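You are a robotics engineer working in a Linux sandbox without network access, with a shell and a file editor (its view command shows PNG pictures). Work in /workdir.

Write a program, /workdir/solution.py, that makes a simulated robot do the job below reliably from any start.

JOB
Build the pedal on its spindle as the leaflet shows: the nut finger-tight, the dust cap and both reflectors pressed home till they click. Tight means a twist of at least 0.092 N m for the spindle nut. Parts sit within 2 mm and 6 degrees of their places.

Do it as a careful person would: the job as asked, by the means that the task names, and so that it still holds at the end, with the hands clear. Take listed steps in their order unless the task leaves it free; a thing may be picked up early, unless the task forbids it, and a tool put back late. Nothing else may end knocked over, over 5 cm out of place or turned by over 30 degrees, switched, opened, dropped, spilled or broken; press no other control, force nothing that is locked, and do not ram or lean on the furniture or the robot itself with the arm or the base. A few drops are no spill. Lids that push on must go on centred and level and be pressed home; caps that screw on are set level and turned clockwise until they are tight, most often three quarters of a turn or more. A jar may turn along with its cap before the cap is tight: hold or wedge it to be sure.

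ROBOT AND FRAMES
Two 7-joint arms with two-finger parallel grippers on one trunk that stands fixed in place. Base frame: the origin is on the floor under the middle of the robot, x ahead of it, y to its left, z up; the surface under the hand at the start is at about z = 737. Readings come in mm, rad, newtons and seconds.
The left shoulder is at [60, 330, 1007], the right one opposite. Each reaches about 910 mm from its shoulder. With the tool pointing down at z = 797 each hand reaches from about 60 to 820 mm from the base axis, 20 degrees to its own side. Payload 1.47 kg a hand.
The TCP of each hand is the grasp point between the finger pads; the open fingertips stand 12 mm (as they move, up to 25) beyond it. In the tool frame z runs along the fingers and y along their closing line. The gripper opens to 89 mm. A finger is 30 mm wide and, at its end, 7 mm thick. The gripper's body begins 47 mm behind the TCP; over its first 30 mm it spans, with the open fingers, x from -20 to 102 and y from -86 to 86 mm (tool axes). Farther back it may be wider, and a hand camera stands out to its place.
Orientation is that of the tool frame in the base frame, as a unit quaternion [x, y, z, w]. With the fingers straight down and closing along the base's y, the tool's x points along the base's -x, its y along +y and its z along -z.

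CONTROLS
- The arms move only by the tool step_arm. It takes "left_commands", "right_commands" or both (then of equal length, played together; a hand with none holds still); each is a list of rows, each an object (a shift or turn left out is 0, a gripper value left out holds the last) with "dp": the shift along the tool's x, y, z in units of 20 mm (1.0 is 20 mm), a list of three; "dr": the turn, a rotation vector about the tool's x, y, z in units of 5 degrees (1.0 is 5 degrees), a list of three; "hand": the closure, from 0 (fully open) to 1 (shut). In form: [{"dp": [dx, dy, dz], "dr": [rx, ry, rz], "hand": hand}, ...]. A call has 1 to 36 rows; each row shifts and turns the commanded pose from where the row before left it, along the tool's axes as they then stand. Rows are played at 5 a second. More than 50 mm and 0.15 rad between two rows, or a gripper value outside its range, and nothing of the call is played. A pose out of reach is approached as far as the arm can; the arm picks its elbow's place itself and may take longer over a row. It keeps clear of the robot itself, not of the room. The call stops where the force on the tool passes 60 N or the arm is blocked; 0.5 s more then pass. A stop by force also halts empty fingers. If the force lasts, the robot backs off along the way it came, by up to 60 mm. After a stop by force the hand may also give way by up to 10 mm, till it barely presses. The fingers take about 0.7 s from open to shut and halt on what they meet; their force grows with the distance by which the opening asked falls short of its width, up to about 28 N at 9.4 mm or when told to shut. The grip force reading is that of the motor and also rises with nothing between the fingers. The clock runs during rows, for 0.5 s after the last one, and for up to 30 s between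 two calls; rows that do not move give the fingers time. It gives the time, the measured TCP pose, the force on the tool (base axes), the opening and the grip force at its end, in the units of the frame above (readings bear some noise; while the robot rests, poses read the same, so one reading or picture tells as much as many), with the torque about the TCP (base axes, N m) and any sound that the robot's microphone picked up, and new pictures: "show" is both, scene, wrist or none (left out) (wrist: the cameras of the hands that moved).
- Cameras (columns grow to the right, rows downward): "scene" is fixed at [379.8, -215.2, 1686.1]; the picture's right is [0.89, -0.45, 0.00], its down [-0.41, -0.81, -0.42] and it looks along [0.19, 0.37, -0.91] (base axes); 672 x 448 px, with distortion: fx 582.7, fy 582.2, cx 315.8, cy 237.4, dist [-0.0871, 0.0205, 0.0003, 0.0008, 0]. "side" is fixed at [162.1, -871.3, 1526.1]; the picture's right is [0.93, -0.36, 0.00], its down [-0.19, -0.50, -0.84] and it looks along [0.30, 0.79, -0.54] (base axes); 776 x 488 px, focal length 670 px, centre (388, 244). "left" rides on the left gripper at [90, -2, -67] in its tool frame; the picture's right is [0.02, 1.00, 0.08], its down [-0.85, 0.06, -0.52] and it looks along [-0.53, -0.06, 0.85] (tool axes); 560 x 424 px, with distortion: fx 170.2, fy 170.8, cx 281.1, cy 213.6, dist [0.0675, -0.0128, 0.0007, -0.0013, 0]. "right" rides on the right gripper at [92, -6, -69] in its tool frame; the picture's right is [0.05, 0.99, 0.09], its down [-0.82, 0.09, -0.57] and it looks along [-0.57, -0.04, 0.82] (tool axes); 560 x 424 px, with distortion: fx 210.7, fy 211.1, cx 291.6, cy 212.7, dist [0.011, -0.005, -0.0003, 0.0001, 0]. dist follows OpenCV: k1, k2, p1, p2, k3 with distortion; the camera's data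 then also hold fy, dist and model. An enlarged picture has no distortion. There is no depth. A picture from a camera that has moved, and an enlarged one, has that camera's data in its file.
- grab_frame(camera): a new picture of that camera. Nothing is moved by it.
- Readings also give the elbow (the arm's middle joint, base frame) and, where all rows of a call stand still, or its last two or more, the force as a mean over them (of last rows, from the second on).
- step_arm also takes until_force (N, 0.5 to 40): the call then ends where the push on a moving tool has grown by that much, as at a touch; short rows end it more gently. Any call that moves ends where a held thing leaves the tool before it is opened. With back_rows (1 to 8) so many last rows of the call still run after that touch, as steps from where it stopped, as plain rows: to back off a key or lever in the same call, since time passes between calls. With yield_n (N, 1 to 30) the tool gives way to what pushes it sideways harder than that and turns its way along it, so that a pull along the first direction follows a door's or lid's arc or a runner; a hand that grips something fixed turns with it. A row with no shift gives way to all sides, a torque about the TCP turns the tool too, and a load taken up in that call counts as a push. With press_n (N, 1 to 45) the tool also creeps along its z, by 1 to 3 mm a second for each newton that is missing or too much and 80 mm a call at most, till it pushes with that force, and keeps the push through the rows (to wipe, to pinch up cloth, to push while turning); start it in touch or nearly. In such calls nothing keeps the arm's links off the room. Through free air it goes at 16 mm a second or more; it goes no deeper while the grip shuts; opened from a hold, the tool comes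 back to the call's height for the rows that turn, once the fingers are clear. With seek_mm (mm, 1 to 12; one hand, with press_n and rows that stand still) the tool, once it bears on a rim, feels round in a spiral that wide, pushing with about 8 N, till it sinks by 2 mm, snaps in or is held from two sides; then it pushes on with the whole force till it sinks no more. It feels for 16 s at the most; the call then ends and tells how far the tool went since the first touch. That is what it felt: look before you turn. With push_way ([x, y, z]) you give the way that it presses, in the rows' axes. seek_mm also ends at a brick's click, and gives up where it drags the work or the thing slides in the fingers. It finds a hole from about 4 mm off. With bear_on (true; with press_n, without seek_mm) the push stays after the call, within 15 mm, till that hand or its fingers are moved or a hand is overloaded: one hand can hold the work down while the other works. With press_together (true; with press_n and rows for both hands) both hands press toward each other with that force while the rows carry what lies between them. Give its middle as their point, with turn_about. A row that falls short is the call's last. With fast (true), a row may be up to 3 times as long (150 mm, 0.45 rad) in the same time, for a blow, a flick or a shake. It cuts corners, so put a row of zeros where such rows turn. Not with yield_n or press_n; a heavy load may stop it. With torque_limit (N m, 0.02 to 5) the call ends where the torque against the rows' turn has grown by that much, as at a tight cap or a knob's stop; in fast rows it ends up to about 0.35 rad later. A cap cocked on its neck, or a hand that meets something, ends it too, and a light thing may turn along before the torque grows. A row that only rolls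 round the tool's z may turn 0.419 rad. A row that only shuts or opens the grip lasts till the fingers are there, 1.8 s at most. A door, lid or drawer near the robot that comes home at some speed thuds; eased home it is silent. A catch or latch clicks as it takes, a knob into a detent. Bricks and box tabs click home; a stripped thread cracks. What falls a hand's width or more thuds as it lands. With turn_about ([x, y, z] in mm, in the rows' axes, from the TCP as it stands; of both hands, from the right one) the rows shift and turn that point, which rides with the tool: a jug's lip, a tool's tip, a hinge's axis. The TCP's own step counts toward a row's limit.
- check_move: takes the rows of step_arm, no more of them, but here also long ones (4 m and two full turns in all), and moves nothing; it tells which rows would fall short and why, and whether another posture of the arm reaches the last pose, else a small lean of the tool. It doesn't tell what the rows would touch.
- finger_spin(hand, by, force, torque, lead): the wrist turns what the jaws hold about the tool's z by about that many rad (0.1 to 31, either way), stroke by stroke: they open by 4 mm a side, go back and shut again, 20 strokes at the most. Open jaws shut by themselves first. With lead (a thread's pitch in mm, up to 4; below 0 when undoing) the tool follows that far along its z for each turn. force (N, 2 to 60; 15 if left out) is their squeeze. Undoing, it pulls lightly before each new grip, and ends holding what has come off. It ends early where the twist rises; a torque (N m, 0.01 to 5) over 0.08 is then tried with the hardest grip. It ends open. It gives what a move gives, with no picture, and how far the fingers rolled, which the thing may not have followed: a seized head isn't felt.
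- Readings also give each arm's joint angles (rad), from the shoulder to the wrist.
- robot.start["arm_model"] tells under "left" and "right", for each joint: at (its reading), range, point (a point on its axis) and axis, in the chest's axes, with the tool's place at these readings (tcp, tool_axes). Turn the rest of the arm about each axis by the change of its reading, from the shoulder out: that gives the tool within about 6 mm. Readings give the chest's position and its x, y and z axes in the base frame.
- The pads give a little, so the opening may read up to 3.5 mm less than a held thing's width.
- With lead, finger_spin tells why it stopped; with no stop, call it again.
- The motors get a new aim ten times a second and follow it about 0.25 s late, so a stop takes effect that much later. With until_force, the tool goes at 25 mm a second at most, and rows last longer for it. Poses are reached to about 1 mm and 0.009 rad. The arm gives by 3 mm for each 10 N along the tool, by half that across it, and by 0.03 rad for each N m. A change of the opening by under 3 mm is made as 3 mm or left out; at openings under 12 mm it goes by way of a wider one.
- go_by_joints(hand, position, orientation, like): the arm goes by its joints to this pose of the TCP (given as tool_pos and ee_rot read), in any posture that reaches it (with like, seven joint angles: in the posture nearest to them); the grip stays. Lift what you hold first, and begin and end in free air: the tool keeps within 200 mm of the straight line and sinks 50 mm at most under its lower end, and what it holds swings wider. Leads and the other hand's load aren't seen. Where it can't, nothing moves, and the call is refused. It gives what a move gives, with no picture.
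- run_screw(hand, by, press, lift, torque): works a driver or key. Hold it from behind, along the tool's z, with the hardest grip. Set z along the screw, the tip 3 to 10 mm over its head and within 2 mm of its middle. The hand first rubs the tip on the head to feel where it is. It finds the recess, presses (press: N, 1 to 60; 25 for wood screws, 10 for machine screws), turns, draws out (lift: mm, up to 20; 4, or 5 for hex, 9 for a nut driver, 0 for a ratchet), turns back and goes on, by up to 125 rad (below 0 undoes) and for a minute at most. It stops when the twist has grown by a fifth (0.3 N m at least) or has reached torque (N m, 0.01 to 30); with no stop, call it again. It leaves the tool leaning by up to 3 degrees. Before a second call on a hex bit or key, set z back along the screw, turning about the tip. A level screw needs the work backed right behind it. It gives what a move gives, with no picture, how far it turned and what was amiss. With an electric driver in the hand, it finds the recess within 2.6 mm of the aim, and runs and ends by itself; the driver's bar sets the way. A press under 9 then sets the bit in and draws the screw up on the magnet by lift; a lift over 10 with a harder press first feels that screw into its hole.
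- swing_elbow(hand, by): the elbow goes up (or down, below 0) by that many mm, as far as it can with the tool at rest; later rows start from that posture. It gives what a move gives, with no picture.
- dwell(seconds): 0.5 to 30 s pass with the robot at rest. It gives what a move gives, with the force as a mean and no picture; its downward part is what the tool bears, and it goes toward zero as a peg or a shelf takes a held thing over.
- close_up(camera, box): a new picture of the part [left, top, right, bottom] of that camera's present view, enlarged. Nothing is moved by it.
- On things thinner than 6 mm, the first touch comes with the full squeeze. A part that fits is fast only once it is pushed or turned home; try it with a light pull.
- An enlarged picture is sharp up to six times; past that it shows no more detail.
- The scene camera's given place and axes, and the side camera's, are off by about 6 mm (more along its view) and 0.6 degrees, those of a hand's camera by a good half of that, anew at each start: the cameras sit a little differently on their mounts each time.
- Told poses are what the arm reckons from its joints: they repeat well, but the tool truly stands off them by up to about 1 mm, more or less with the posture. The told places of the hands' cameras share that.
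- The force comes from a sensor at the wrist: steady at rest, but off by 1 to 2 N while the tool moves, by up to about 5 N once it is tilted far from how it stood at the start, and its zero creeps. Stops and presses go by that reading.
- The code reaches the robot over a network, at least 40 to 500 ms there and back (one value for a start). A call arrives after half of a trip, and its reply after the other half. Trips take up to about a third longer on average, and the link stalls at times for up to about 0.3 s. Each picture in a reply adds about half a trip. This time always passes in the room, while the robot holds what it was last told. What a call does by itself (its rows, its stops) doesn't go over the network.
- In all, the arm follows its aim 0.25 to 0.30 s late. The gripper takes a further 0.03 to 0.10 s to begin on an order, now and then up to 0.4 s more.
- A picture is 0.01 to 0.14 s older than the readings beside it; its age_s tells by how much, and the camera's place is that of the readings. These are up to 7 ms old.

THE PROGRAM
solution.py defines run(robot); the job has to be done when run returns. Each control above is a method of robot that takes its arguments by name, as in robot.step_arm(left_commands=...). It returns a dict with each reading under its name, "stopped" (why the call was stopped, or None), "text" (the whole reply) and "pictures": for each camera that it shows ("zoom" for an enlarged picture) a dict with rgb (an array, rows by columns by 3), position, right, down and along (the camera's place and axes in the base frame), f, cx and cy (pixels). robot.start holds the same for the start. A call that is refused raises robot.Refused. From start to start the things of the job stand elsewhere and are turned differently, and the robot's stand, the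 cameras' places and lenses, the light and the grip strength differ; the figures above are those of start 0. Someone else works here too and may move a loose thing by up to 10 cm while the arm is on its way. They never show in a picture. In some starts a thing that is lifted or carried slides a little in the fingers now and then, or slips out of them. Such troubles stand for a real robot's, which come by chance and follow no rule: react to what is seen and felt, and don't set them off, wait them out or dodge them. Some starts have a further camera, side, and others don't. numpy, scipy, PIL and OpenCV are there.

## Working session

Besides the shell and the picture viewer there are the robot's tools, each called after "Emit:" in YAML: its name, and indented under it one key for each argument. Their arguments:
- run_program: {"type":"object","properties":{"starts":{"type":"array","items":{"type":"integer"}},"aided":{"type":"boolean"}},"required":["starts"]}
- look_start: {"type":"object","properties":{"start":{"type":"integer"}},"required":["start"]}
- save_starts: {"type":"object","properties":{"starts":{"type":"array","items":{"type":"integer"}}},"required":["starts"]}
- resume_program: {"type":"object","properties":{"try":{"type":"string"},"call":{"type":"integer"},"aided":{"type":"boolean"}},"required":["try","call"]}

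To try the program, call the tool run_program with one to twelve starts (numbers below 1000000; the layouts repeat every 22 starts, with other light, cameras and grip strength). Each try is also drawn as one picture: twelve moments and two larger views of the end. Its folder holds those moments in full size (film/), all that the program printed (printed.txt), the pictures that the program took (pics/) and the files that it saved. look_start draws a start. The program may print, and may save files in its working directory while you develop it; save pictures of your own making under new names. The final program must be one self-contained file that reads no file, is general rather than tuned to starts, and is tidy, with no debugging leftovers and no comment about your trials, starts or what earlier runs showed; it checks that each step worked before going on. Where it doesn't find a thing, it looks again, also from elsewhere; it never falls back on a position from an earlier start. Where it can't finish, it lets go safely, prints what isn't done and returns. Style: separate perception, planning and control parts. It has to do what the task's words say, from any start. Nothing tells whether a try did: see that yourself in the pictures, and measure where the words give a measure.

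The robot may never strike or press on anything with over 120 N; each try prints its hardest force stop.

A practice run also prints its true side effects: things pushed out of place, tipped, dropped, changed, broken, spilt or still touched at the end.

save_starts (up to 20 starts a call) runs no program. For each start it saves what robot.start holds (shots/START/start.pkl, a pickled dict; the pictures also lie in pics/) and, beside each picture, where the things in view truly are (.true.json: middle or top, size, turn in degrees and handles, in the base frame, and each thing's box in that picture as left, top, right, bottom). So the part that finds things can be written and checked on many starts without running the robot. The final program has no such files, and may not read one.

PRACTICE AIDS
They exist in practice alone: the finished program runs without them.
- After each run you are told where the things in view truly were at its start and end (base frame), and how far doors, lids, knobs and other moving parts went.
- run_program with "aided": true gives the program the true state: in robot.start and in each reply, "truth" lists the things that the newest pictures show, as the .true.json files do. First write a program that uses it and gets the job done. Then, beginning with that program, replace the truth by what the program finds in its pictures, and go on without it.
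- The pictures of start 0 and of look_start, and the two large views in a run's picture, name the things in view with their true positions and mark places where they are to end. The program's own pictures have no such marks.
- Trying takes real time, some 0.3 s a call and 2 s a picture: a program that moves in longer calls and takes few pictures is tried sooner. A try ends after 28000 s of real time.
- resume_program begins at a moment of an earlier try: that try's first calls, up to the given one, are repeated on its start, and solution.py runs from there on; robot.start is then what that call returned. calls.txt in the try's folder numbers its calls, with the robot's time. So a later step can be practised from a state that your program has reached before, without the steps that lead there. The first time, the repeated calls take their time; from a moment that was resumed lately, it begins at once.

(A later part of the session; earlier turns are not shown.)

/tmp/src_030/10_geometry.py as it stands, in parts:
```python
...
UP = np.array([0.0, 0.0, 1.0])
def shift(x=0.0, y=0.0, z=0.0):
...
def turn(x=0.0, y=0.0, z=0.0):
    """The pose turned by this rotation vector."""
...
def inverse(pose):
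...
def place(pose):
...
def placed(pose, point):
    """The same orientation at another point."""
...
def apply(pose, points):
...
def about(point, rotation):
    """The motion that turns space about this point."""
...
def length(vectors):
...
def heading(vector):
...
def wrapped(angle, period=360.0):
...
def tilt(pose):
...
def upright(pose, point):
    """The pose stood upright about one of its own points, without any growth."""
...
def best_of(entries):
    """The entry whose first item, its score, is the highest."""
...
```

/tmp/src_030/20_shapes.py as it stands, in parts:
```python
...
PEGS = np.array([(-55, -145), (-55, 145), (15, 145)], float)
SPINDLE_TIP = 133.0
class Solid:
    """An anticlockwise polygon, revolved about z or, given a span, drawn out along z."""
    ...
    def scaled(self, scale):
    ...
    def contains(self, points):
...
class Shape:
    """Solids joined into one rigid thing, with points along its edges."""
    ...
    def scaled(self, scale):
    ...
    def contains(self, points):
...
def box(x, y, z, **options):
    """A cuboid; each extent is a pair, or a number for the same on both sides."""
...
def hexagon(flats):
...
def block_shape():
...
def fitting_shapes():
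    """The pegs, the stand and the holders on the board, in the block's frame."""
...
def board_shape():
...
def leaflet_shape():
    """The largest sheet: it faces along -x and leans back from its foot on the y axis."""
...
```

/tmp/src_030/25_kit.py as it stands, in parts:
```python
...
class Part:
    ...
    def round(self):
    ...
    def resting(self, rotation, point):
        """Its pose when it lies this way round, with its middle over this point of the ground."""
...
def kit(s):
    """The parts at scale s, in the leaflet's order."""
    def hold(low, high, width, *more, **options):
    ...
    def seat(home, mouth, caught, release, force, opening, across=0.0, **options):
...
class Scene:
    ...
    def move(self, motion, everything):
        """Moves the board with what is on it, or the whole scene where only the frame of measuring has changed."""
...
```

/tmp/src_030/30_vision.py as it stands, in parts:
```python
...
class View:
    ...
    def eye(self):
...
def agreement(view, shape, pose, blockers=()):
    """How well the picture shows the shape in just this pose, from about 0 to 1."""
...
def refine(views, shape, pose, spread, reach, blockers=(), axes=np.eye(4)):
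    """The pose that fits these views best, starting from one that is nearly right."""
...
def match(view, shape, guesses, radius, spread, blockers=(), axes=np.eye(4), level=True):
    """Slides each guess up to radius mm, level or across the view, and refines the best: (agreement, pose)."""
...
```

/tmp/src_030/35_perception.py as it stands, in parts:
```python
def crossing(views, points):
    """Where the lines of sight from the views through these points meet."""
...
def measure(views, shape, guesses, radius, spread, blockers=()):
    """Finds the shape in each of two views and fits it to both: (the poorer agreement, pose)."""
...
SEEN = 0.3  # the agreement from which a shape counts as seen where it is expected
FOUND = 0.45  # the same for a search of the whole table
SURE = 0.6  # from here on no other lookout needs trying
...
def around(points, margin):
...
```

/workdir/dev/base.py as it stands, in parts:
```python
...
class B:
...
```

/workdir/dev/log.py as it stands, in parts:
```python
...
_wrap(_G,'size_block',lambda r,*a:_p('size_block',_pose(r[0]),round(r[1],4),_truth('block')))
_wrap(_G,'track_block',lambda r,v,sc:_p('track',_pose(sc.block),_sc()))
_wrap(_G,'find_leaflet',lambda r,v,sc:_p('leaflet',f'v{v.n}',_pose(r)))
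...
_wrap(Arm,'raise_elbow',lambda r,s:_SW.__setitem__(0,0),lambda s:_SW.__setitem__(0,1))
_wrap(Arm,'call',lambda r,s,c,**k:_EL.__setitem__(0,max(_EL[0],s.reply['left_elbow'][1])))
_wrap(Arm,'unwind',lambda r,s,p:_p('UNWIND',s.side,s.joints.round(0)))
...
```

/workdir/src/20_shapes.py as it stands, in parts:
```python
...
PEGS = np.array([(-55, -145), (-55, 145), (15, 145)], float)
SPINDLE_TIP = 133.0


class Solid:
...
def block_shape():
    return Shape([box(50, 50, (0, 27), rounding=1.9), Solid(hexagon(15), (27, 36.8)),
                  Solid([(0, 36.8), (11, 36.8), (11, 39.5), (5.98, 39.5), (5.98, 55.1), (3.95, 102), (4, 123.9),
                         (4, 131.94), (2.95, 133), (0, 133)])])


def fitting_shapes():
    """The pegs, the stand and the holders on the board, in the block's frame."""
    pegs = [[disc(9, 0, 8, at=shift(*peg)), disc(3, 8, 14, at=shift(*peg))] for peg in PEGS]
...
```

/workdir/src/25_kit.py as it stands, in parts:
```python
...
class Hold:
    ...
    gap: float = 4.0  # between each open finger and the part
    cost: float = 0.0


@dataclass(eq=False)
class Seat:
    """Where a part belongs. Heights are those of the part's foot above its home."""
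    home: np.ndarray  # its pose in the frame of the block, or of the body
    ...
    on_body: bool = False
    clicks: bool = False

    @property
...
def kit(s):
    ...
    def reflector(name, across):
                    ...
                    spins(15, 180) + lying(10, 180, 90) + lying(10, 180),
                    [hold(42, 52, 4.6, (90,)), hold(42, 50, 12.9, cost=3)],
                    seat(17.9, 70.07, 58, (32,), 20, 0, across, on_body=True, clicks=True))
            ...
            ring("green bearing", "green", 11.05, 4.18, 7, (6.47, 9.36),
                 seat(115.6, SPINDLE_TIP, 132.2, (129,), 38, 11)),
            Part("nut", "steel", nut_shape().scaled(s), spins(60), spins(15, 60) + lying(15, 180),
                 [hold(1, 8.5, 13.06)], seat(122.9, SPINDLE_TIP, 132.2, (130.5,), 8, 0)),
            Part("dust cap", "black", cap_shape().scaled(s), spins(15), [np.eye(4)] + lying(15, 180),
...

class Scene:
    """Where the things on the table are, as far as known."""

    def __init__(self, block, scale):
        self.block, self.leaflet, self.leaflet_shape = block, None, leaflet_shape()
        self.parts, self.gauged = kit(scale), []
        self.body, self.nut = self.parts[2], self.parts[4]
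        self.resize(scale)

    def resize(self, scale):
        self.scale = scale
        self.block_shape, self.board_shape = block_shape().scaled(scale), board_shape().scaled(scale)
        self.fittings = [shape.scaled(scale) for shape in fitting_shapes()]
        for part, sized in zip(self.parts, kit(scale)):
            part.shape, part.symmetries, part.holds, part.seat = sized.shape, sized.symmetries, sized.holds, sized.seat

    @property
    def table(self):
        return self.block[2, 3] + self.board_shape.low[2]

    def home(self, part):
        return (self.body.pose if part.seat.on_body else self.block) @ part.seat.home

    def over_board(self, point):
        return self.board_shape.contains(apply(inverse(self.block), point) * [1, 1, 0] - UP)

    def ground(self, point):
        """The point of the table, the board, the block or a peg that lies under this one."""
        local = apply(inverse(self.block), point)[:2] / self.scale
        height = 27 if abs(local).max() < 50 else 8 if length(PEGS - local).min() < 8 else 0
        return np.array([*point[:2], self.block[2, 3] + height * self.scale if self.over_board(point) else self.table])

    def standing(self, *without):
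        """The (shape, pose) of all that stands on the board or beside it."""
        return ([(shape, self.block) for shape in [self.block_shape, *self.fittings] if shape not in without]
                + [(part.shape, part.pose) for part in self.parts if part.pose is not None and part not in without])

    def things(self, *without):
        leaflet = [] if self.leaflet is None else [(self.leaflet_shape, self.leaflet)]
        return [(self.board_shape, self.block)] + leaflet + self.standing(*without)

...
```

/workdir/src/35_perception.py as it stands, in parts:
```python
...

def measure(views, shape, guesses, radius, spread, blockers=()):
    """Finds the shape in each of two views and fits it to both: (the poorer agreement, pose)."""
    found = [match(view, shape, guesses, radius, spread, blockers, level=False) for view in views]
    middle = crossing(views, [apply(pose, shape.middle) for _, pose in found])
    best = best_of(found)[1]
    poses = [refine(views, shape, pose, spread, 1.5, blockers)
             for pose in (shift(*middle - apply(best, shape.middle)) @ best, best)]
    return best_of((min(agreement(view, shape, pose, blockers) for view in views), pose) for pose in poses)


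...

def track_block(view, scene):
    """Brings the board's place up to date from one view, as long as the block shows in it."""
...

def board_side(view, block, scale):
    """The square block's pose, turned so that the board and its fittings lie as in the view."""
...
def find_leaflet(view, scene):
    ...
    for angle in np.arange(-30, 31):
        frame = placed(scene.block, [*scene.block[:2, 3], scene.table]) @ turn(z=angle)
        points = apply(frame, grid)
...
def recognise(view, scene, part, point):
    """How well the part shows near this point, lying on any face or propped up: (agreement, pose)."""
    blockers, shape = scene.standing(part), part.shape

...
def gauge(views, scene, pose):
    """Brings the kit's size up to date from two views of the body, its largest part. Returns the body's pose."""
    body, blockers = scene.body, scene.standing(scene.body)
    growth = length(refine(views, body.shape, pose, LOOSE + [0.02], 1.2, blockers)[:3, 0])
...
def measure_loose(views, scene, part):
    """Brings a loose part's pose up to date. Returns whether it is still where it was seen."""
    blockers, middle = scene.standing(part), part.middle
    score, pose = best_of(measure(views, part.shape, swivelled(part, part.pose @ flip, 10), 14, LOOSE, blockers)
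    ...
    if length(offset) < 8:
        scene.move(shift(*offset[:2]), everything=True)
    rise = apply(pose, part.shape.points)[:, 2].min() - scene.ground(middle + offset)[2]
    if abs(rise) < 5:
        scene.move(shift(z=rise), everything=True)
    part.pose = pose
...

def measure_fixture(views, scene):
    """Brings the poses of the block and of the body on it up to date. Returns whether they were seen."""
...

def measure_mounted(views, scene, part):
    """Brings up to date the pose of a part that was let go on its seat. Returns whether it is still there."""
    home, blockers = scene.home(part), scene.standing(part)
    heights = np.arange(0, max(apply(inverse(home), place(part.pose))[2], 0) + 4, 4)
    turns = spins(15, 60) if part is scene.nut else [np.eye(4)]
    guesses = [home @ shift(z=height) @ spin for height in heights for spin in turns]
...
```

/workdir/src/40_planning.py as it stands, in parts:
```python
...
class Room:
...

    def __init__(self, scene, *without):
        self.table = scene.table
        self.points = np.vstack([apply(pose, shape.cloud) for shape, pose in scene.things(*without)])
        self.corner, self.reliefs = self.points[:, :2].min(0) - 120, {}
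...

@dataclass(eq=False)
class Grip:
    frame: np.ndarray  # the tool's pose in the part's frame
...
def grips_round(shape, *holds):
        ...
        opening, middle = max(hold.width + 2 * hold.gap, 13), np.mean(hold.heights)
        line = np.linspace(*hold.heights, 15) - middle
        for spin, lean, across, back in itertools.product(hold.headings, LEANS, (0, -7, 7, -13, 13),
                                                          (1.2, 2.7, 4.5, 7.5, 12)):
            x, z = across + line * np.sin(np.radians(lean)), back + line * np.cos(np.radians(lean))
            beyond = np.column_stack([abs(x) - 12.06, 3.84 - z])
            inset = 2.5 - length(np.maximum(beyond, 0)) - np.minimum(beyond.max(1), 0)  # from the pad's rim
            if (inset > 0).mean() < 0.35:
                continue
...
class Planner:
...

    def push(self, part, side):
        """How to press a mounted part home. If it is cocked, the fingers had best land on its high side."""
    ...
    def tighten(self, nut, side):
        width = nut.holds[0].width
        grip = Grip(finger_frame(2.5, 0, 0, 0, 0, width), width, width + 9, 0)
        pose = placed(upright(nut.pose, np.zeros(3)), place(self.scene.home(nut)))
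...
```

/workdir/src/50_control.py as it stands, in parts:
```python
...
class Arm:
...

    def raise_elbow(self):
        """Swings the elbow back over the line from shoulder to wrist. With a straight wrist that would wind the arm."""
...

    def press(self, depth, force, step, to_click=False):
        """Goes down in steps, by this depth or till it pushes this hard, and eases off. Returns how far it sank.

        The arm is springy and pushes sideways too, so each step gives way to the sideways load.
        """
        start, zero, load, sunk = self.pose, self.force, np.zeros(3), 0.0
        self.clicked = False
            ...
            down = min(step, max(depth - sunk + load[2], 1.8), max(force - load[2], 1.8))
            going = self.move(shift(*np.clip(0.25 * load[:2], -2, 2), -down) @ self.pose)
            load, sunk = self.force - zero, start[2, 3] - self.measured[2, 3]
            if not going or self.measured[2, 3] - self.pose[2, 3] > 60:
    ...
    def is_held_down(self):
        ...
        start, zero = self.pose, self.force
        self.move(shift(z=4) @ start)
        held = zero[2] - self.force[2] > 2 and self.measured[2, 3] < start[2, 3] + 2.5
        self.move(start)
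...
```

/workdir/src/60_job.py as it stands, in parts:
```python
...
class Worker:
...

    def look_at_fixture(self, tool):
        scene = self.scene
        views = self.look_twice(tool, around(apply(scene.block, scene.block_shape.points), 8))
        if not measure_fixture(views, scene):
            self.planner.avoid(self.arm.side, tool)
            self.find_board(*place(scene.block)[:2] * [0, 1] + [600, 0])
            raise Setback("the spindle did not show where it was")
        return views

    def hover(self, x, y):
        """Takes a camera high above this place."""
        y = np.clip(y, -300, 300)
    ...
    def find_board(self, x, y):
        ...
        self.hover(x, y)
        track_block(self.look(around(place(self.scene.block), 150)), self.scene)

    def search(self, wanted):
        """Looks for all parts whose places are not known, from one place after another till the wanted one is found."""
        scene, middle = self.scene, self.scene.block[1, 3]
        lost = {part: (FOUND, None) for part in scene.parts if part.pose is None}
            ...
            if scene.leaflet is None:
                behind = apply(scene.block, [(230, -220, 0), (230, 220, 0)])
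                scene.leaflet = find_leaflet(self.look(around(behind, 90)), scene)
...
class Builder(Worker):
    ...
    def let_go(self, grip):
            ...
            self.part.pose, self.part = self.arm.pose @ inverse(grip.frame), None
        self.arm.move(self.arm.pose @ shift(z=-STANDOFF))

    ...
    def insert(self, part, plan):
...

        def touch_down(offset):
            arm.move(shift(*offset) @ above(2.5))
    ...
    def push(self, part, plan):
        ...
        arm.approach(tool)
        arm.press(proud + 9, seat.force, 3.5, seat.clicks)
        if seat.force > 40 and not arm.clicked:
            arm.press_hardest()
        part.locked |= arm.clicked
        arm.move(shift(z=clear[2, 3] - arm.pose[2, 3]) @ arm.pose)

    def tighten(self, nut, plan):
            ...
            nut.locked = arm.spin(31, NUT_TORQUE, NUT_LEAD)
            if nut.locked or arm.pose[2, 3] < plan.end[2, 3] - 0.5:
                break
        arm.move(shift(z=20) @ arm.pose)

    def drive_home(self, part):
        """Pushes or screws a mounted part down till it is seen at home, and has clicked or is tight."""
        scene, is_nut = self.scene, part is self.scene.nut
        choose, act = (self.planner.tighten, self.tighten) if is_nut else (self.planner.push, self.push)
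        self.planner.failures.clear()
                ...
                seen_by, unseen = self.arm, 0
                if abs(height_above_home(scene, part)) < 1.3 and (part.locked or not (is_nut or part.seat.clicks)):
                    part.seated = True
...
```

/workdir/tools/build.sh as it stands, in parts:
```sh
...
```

```bash
cd /workdir && python3 - <<'E'
import sys; sys.path.insert(0,'tools')
from ed import *
# ---- shapes
sub(SH,'''    """The pegs, the stand and the holders on the board, in the block's frame."""''','''    """The pegs, the stand and the holders on the board, whose origin is where the block is set out."""''')
sub(SH,'''    return Shape([box(50, 50, (0, 27), rounding=1.9), Solid(hexagon(15), (27, 36.8)),
                  Solid([(0, 36.8), (11, 36.8), (11, 39.5), (5.98, 39.5), (5.98, 55.1), (3.95, 102), (4, 123.9),
                         (4, 131.94), (2.95, 133), (0, 133)])])
''','''    return Shape([box(50, 50, (0, 27), rounding=1.9), Solid(hexagon(15), (27, 36.8)),
                  Solid([(0, 36.8), (11, 36.8), (11, 39.5), (5.98, 39.5), (5.98, 55.1), (3.95, 102), *THREAD])])


def thread_shape():
    return Shape([Solid([(0, THREAD[0][1]), *THREAD])], 0.5)
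''')
sub(SH,'SPINDLE_TIP = 133.0\n','SPINDLE_TIP = 133.0\nTHREAD = [(4, 123.9), (4, 131.94), (2.95, SPINDLE_TIP), (0, SPINDLE_TIP)]\n')
# ---- kit
sub(K,'''    cost: float = 0.0


@dataclass(eq=False)
class Seat''','''    cost: float = 0.0
    flat: float = 0.0  # how far the part is flat to each side of the line


@dataclass(eq=False)
class Seat''')
between(K,'''    clicks: bool = False
''','''@dataclass(eq=False)
class Part''','''    shallow: bool = False  # it catches by less than the cameras can tell
    threaded: bool = False
    clicks: bool = False


''')
sub(K,'(129,), 38, 11)','(129,), 38, 11, shallow=True)')
sub(K,'[hold(1, 8.5, 13.06)], seat(122.9, SPINDLE_TIP, 132.2, (130.5,), 8, 0)','[hold(1, 8.5, 13.06, flat=2.5)], seat(122.9, SPINDLE_TIP, 132.2, (130.5,), 8, 0, threaded=True)')
sub(K,'[hold(42, 52, 4.6, (90,)), hold(42, 50, 12.9, cost=3)]','[hold(42, 52, 4.6, (90,), flat=3), hold(42, 50, 12.9, cost=3, flat=1.8)]')
between(K,'class Scene',None,'''class Scene:
    """Where the things on the table are, as far as known. The block stands loose on a loose board."""

    def __init__(self, block, scale):
        self.board = self.block = block
        self.leaflet, self.leaflet_shape = None, leaflet_shape()
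        self.parts, self.gauged = kit(scale), []
        self.body, self.top_bearing = self.parts[2:4]
        self.resize(scale)

    def resize(self, scale):
        self.scale = scale
        self.block_shape, self.board_shape = block_shape().scaled(scale), board_shape().scaled(scale)
        self.fittings = [shape.scaled(scale) for shape in fitting_shapes()]
        for part, sized in zip(self.parts, kit(scale)):
            part.shape, part.symmetries, part.holds, part.seat = sized.shape, sized.symmetries, sized.holds, sized.seat

    @property
    def table(self):
        return self.board[2, 3] + self.board_shape.low[2]

    def home(self, part):
        return (self.body.pose if part.seat.on_body else self.block) @ part.seat.home

    def over_board(self, point):
        return self.board_shape.contains(apply(inverse(self.board), point) * [1, 1, 0] - UP)

    def ground(self, point):
        """The point of the table, the board, the block or a peg that lies under this one."""
        on_board, on_block = [apply(inverse(pose), point)[:2] / self.scale for pose in (self.board, self.block)]
        height = 27 if abs(on_block).max() < 50 else 8 if length(PEGS - on_board).min() < 8 else 0
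        return np.array([*point[:2], self.board[2, 3] + height * self.scale if self.over_board(point) else self.table])

    def standing(self, *without):
        """The (shape, pose) of all that stands on the board or beside it, without these shapes."""
        things = [(self.block_shape, self.block), *[(shape, self.board) for shape in self.fittings],
                  *[(part.shape, part.pose) for part in self.parts if part.pose is not None]]
        return [(shape, pose) for shape, pose in things if shape not in without]

    def things(self, *without):
        leaflet = [] if self.leaflet is None else [(self.leaflet_shape, self.leaflet)]
        return [(self.board_shape, self.board)] + leaflet + self.standing(*without)

    def carry(self, motion, chosen):
        for part in self.parts:
            if part.pose is not None and chosen(part):
                part.pose = motion @ part.pose

    def reframe(self, motion):
        """Moves everything, for each hand and posture measures in a slightly different frame."""
        self.carry(motion, lambda part: True)
        self.board, self.block = motion @ self.board, motion @ self.block
        self.leaflet = None if self.leaflet is None else motion @ self.leaflet

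    def move_board(self, pose):
        motion = pose @ inverse(self.board)
        self.carry(motion, lambda part: self.over_board(part.middle))
        self.board, self.block = pose, motion @ self.block

    def move_block(self, pose):
        self.reframe(shift(z=pose[2, 3] - self.block[2, 3]))
        self.carry(pose @ inverse(self.block), lambda part: part.mounted)
        self.block = pose

    def move_body(self, pose):
        self.carry(pose @ inverse(self.body.pose), lambda part: part.mounted and part.seat.on_body)
        self.body.pose = pose
''')
# ---- perception
between(PE,'def measure(','\n\n# ---','''def measure(views, shape, guesses, radius, spread, blockers=()):
    """Finds the shape in each of two views and fits it to both: (the poorer agreement, pose)."""
    found = [match(view, shape, guesses, radius, spread, blockers, level=False) for view in views]
    best = best_of(found)[1]
    crossed = shift(*crossing(views, [apply(pose, shape.middle) for _, pose in found]) - apply(best, shape.middle)) @ best
    poses = [refine(views, shape, pose, spread, reach, blockers)
             for pose, reach in ((best, 1.5), (crossed, 1.5), (crossed, shape.radius / 13))]
    return best_of((min(agreement(view, shape, pose, blockers) for view in views), pose) for pose in poses)
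''')
between(PE,'def track_block(','def board_side(','''def track_board(view, scene):
    """Brings the places of the board and of the block up to date from one view, as far as they show in it."""
    def tracked(shape, pose):
        guesses = [pose @ turn(z=angle) for angle in range(-42, 43, 3)]
        score, found = match(view, shape, guesses, 110, [5, 5, 0.001, 0.001, 0.001, 5])
        return upright(found, np.zeros(3)) if score > SEEN else pose

    scene.move_board(tracked(scene.board_shape, scene.board))
    scene.move_block(tracked(scene.block_shape, scene.block))


''')
sub(PE,'placed(scene.block, [*scene.block[:2, 3], scene.table])','placed(scene.board, [*scene.board[:2, 3], scene.table])')
sub(PE,'blockers, shape = scene.standing(part), part.shape','blockers, shape = scene.standing(part.shape), part.shape')
sub(PE,'scene.body, scene.standing(scene.body)','scene.body, scene.standing(scene.body.shape)')
sub(PE,'blockers, middle = scene.standing(part), part.middle','blockers, middle = scene.standing(part.shape), part.middle')
sub(PE,'scene.move(shift(*offset[:2]), everything=True)','scene.reframe(shift(*offset[:2]))')
sub(PE,'scene.move(shift(z=rise), everything=True)','scene.reframe(shift(z=rise))')
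between(PE,'def measure_fixture(','def measure_mounted(','''def measure_upright(views, scene, shape, pose, period):
    """Measures a thing that may have slid or turned about its upright axis: (agreement, pose)."""
    found = (-1.0, pose)
    for angles in ((0, -5, 5), np.arange(0, period, 6)):
        guesses = [(found[1] if found[0] > FOUND else pose) @ turn(z=angle) for angle in angles]
        found = best_of([found, measure(views, shape, guesses, 14, [4, 4, 4, 0.1, 0.1, 3], scene.standing(shape))])
        if found[0] > SURE + 0.05:
            break
    turned = heading(found[1][:3, 0]) - heading(pose[:3, 0])
    return found[0], found[1] @ turn(z=wrapped(turned, period) - turned)


def measure_fixture(views, scene):
    """Brings the poses of the block and of the body on it up to date. Returns whether they were seen."""
    body = scene.body
    score, pose = measure_upright(views, scene, scene.block_shape, scene.block, 90)
    block = upright(pose, UP * SPINDLE_TIP * scene.scale) if score > FOUND else scene.block
    if not body.mounted:
        scene.move_block(block)
        return score > FOUND
    score, pose = measure_upright(views, scene, body.shape, body.pose, 180)
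    if score < FOUND:
        return False
    pose = upright(gauge(views, scene, pose) if score > SURE else pose, UP * 0.9 * body.shape.high[2])
    if body.seated:  # it hides much of the block, and tells the spindle's place better
        block = placed(block, place(pose) - place(body.seat.home))
    scene.move_block(block)
    scene.move_body(pose)
    if body.seated and not scene.top_bearing.seated:  # till then it may lean
        score, block = measure(views, thread_shape().scaled(scene.scale), [block], 3, [1, 1, 0.1, 0.01, 0.01, 0.01],
                               scene.standing(scene.block_shape))
        if score > FOUND:
            scene.block = placed(scene.block, [*block[:2, 3], scene.block[2, 3]])
    return True


''')
sub(PE,'home, blockers = scene.home(part), scene.standing(part)','home, blockers = scene.home(part), scene.standing(part.shape)')
sub(PE,'if part is scene.nut else [np.eye(4)]','if part.seat.threaded else [np.eye(4)]')
# ---- planning
sub(PL,'''    def __init__(self, scene, *without):
        self.table = scene.table
        self.points = np.vstack([apply(pose, shape.cloud) for shape, pose in scene.things(*without)])''','''    def __init__(self, scene, without=None):
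        self.table = scene.table
        self.points = np.vstack([apply(pose, shape.cloud) for shape, pose in scene.things(without and without.shape)])''')
sub(PL,'''        line = np.linspace(*hold.heights, 15) - middle
''','''        along, aside = np.meshgrid(np.linspace(*hold.heights, 15) - middle, np.linspace(-1, 1, 5) * hold.flat)
''')
sub(PL,'''            x, z = across + line * np.sin(np.radians(lean)), back + line * np.cos(np.radians(lean))
            beyond = np.column_stack([abs(x) - 12.06, 3.84 - z])''','''            on_pad = complex(back, across) + (along + 1j * aside).ravel() * np.exp(1j * np.radians(lean))
            beyond = np.column_stack([abs(on_pad.imag) - 12.06, 3.84 - on_pad.real])''')
sub(PL,'if (inset > 0).mean() < 0.35:','if (inset > 0).mean() < (0.2 if hold.flat else 0.35):')
sub(PL,'finger_frame(2.5, 0, 0, 0, 0, width)','finger_frame(2.0, 0, 0, 0, 0, width)')
# ---- control
sub(C,'''    def raise_elbow(''','''    def retreat(self, pose):
        """Moves the empty hand away, even if the robot takes that for losing its hold and stops."""
        any(self.move(pose) for _ in range(3))

    def raise_elbow(''')
sub(C,'''def press(self, depth, force, step, to_click=False):''','''def press(self, depth, force, step, to_click=False, sway=np.eye(4)):''')
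sub(C,'''so each step gives way to the sideways load.
''','''so each step gives way to the sideways load.
        Sway is a motion made to and fro with the steps, which frees a part that sticks.
''')
sub(C,'''            going = self.move(shift(*np.clip(0.25 * load[:2], -2, 2), -down) @ self.pose)
            load, sunk = self.force - zero, start[2, 3] - self.measured[2, 3]''','''            going = self.move(shift(*np.clip(0.25 * load[:2], -2, 2), -down) @ sway @ self.pose)
            load, sunk, sway = self.force - zero, start[2, 3] - self.measured[2, 3], inverse(sway)''')
sub(C,'''        self.move(shift(z=4) @ start)
        held = zero[2] - self.force[2] > 2 and self.measured[2, 3] < start[2, 3] + 2.5''','''        self.move(shift(z=3) @ start)
        held = zero[2] - self.force[2] > 1.8 and self.measured[2, 3] < start[2, 3] + 1''')
# ---- job
between(J,'    def look_at_fixture(','    def hover(','''    def look_at_fixture(self, tool):
        scene = self.scene
        shown = [(scene.block_shape, scene.block)] + [(part.shape, part.pose) for part in scene.parts if part.mounted]
        views = self.look_twice(tool, around(np.vstack([apply(pose, shape.points) for shape, pose in shown]), 7))
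        if not measure_fixture(views, scene):
            self.planner.avoid(self.arm.side, tool)
            self.find_board(600, scene.block[1, 3])
            raise Setback("the spindle did not show where it was")
        return views

''')
sub(J,'track_block(self.look(around(place(self.scene.block), 150)), self.scene)','track_board(self.look(around(apply(self.scene.board, self.scene.board_shape.points), 50)), self.scene)')
sub(J,'scene, middle = self.scene, self.scene.block[1, 3]','scene, middle = self.scene, self.scene.board[1, 3]')
sub(J,'behind = apply(scene.block,','behind = apply(scene.board,')
sub(J,'self.arm.move(self.arm.pose @ shift(z=-STANDOFF))','self.arm.retreat(self.arm.pose @ shift(z=-STANDOFF))')
between(J,'        def touch_down(','    def push(','''        def touch_down(offset, force):
            arm.move(shift(*offset) @ above(2.5))
            return seat.mouth + 2.5 - arm.press(min(9, seat.mouth + 3.5 - plan.height), force, 1.8)

        self.look_at_fixture(above(0))
        self.look_at_held()
        for miss in (0, 0) if seat.threaded else (0, 0, 0.8, -0.8):
            self.travel(above(7))
            self.look_at_held()
            rim = seat.mouth
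            if seat.shallow:  # a touch off centre tells just how high the rim is
                rim = touch_down(3 * arm.pose[:3, 1], 2)
                arm.move(shift(z=4) @ arm.pose)
            height = touch_down(miss * np.cross(UP, arm.pose[:3, 1]), 5) + seat.mouth - rim
            if plan.height < height < max(seat.mouth - 1.5, seat.caught) and not seat.threaded:
                height -= arm.press(height - plan.height + 1, 8, 4)
            self.check_hold()
            if height < seat.caught and (not seat.threaded or self.start_thread()):
                self.let_go(self.grip)
                part.mounted, part.locked = True, seat.clicks and arm.clicked
                return
            arm.move(above(7))
        self.planner.avoid(arm.side, plan.end)
        raise Setback("it did not go on")

    def start_thread(self):
        """Turns the held nut on the spindle's tip till a light pull no longer lifts it. Returns whether it holds."""
        arm, axis = self.arm, place(self.scene.block)
        for _ in range(3):
            arm.play([shift(z=-2.5) @ about(axis, turn(z=-angle)) @ arm.pose for angle in range(0, 31, 5)])
            arm.move(arm.measured)
            if arm.is_held_down():
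                return True
        return False

''')
sub(J,'''        arm.press(proud + 9, seat.force, 3.5, seat.clicks)
        if seat.force > 40''','''        left = proud - arm.press(proud + 9, seat.force, 3.5, seat.clicks)
        if left > 0 and not seat.clicks:
            sway = about(place(self.scene.block), turn(z=12 if tilt(tool) > 160 else 4))
            arm.press(left + 9, seat.force, 3, sway=sway)
        if seat.force > 40''')
sub(J,'arm.move(shift(z=clear[2, 3] - arm.pose[2, 3]) @ arm.pose)','arm.retreat(shift(z=clear[2, 3] - arm.pose[2, 3]) @ arm.pose)')
sub(J,'''            if nut.locked or arm.pose[2, 3] < plan.end[2, 3] - 0.5:
                break
        arm.move(shift(z=20) @ arm.pose)''','''            if nut.locked or arm.width < plan.grip.width or arm.pose[2, 3] < plan.end[2, 3] - 1:
                break
        arm.grip(plan.grip.opening)
        arm.retreat(shift(z=20) @ arm.pose)''')
sub(J,'''        scene, is_nut = self.scene, part is self.scene.nut
        choose, act = (self.planner.tighten, self.tighten) if is_nut else''','''        scene, threaded = self.scene, part.seat.threaded
        choose, act = (self.planner.tighten, self.tighten) if threaded else''')
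sub(J,'not (is_nut or part.seat.clicks)','not (threaded or part.seat.clicks)')
sub(L,"_wrap(_G,'track_block',lambda r,v,sc:_p('track',_pose(sc.block),_sc()))","_wrap(_G,'track_board',lambda r,v,sc:_p('track',_pose(sc.board),_pose(sc.block),_sc()))")
sub(L,"_wrap(Arm,'call',lambda r,s,c,**k:_EL.__setitem__(0,max(_EL[0],s.reply['left_elbow'][1])))","""def _elb(r,s,c,**k):
    e=s.reply['left_elbow'][1]
    if e>410 and abs(e-_EL[-1])>12: _p('ELBOW',s.reply['left_elbow'],np.degrees(s.reply['left_joint angles']).round(0),_tool(s.pose),list(k)[-1]); _EL.append(e)
    _EL[0]=max(_EL[0],e)
_EL.append(0); _wrap(Arm,'call',_elb)""")
E
tools/build.sh dev/log.py; cat > /tmp/t4.py <<'E'
exec(open('/workdir/dev/view.py').read().split("if __name__")[0])
for r,n in (('30/63',4),('30/63',76),('30/45',4),('30/52',4),('30/3',4),('30/3',111)):
    v=getview(r,n); sc=getscene(v); t=time.time(); b=sc.block.copy(); track_board(v,sc); print(r,n,P(inverse(b)@sc.board),'|',P(inverse(b)@sc.block),round(time.time()-t,1))
SH={'left':np.array([60,330,1007.]),'right':np.array([60,-330,1007.])}
def T(P): return f"{place(P).round(0)} face {heading(np.cross(UP,P[:3,1])*-1):.0f} lean {np.degrees(np.arcsin(P[2,0])):.0f}"
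v=getview('30/3',133); sc=getscene(v); sc.board=getscene(getview('30/3',4)).block; p=sc.parts[6]; sc.parts[7].pose=None
pl=Planner(sc,SH)
for xy,yaw in (((709,-95),12),((803,-197),-175),((520,-60),0),((520,-60),45),((520,-60),90),((690,20),135),((420,100),0),((640,-150),80)):
    p.pose=p.resting(turn(z=yaw)@turn(x=90)@turn(z=90),sc.ground(np.array([*xy,0.]))); t=time.time(); r=pl.transfer(p,'left')
    print(xy,yaw,r and (r.side,round(r.cost,1),round(r.grip.width),T(p.pose@r.grip.frame),T(r.end),r.height),round(time.time()-t,1))
E
python3 /tmp/t4.py
```

```text
2140 solution.py
30/63 4 [-0.04 -0.65 -0.  ] yaw 0.2 tilt 0.0 | [-0.19 -0.25 -0.  ] yaw 0.0 tilt 0.0 0.6
30/63 76 [ 1.86  0.63 -0.  ] yaw 0.1 tilt 0.0 | [ 0.58 -0.12 -0.  ] yaw -12.3 tilt 0.0 0.7
30/45 4 [-0.16  1.14  0.  ] yaw -0.1 tilt 0.0 | [-0.08  0.07  0.  ] yaw -0.1 tilt 0.0 0.7
30/52 4 [ 0.55  0.1  -0.  ] yaw 0.1 tilt 0.0 | [ 0.06 -0.16 -0.  ] yaw -0.1 tilt 0.0 0.7
30/3 4 [ 0.09  0.86 -0.  ] yaw 0.1 tilt 0.0 | [-0.06  0.43 -0.  ] yaw -0.2 tilt 0.0 0.6
30/3 111 [-7.92  4.12 -0.  ] yaw 0.4 tilt 0.0 | [-1.5   0.34 -0.  ] yaw -13.5 tilt 0.0 0.6
(709, -95) 12 ('right', np.float64(19.8), 12, '[ 713. -114.  777.] face 102 lean -30', '[441. 141. 780.] face -135 lean 60', None) 1.8
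(803, -197) -175 None 1.4
(520, -60) 0 None 1.5
(520, -60) 45 None 1.4
(520, -60) 90 ('left', np.float64(13.1), 12, '[491. -60. 764.] face 180 lean 52', '[620.  -2. 869.] face -96 lean -38', 13.115901681598876) 0.2
(690, 20) 135 ('left', np.float64(24.8), 12, '[682.  12. 774.] face -135 lean 0', '[ 454. -150.  762.] face 120 lean 0', None) 1.5
(420, 100) 0 ('left', np.float64(13.2), 12, '[420.  81. 766.] face 90 lean -30', '[620.   0. 858.] face 84 lean 60', 13.115901681598876) 0.2
(640, -150) 80 ('right', np.float64(25.3), 12, '[ 665. -154.  774.] face 170 lean -0', '[ 482. -173.  762.] face 150 lean -0', None) 1.6
```

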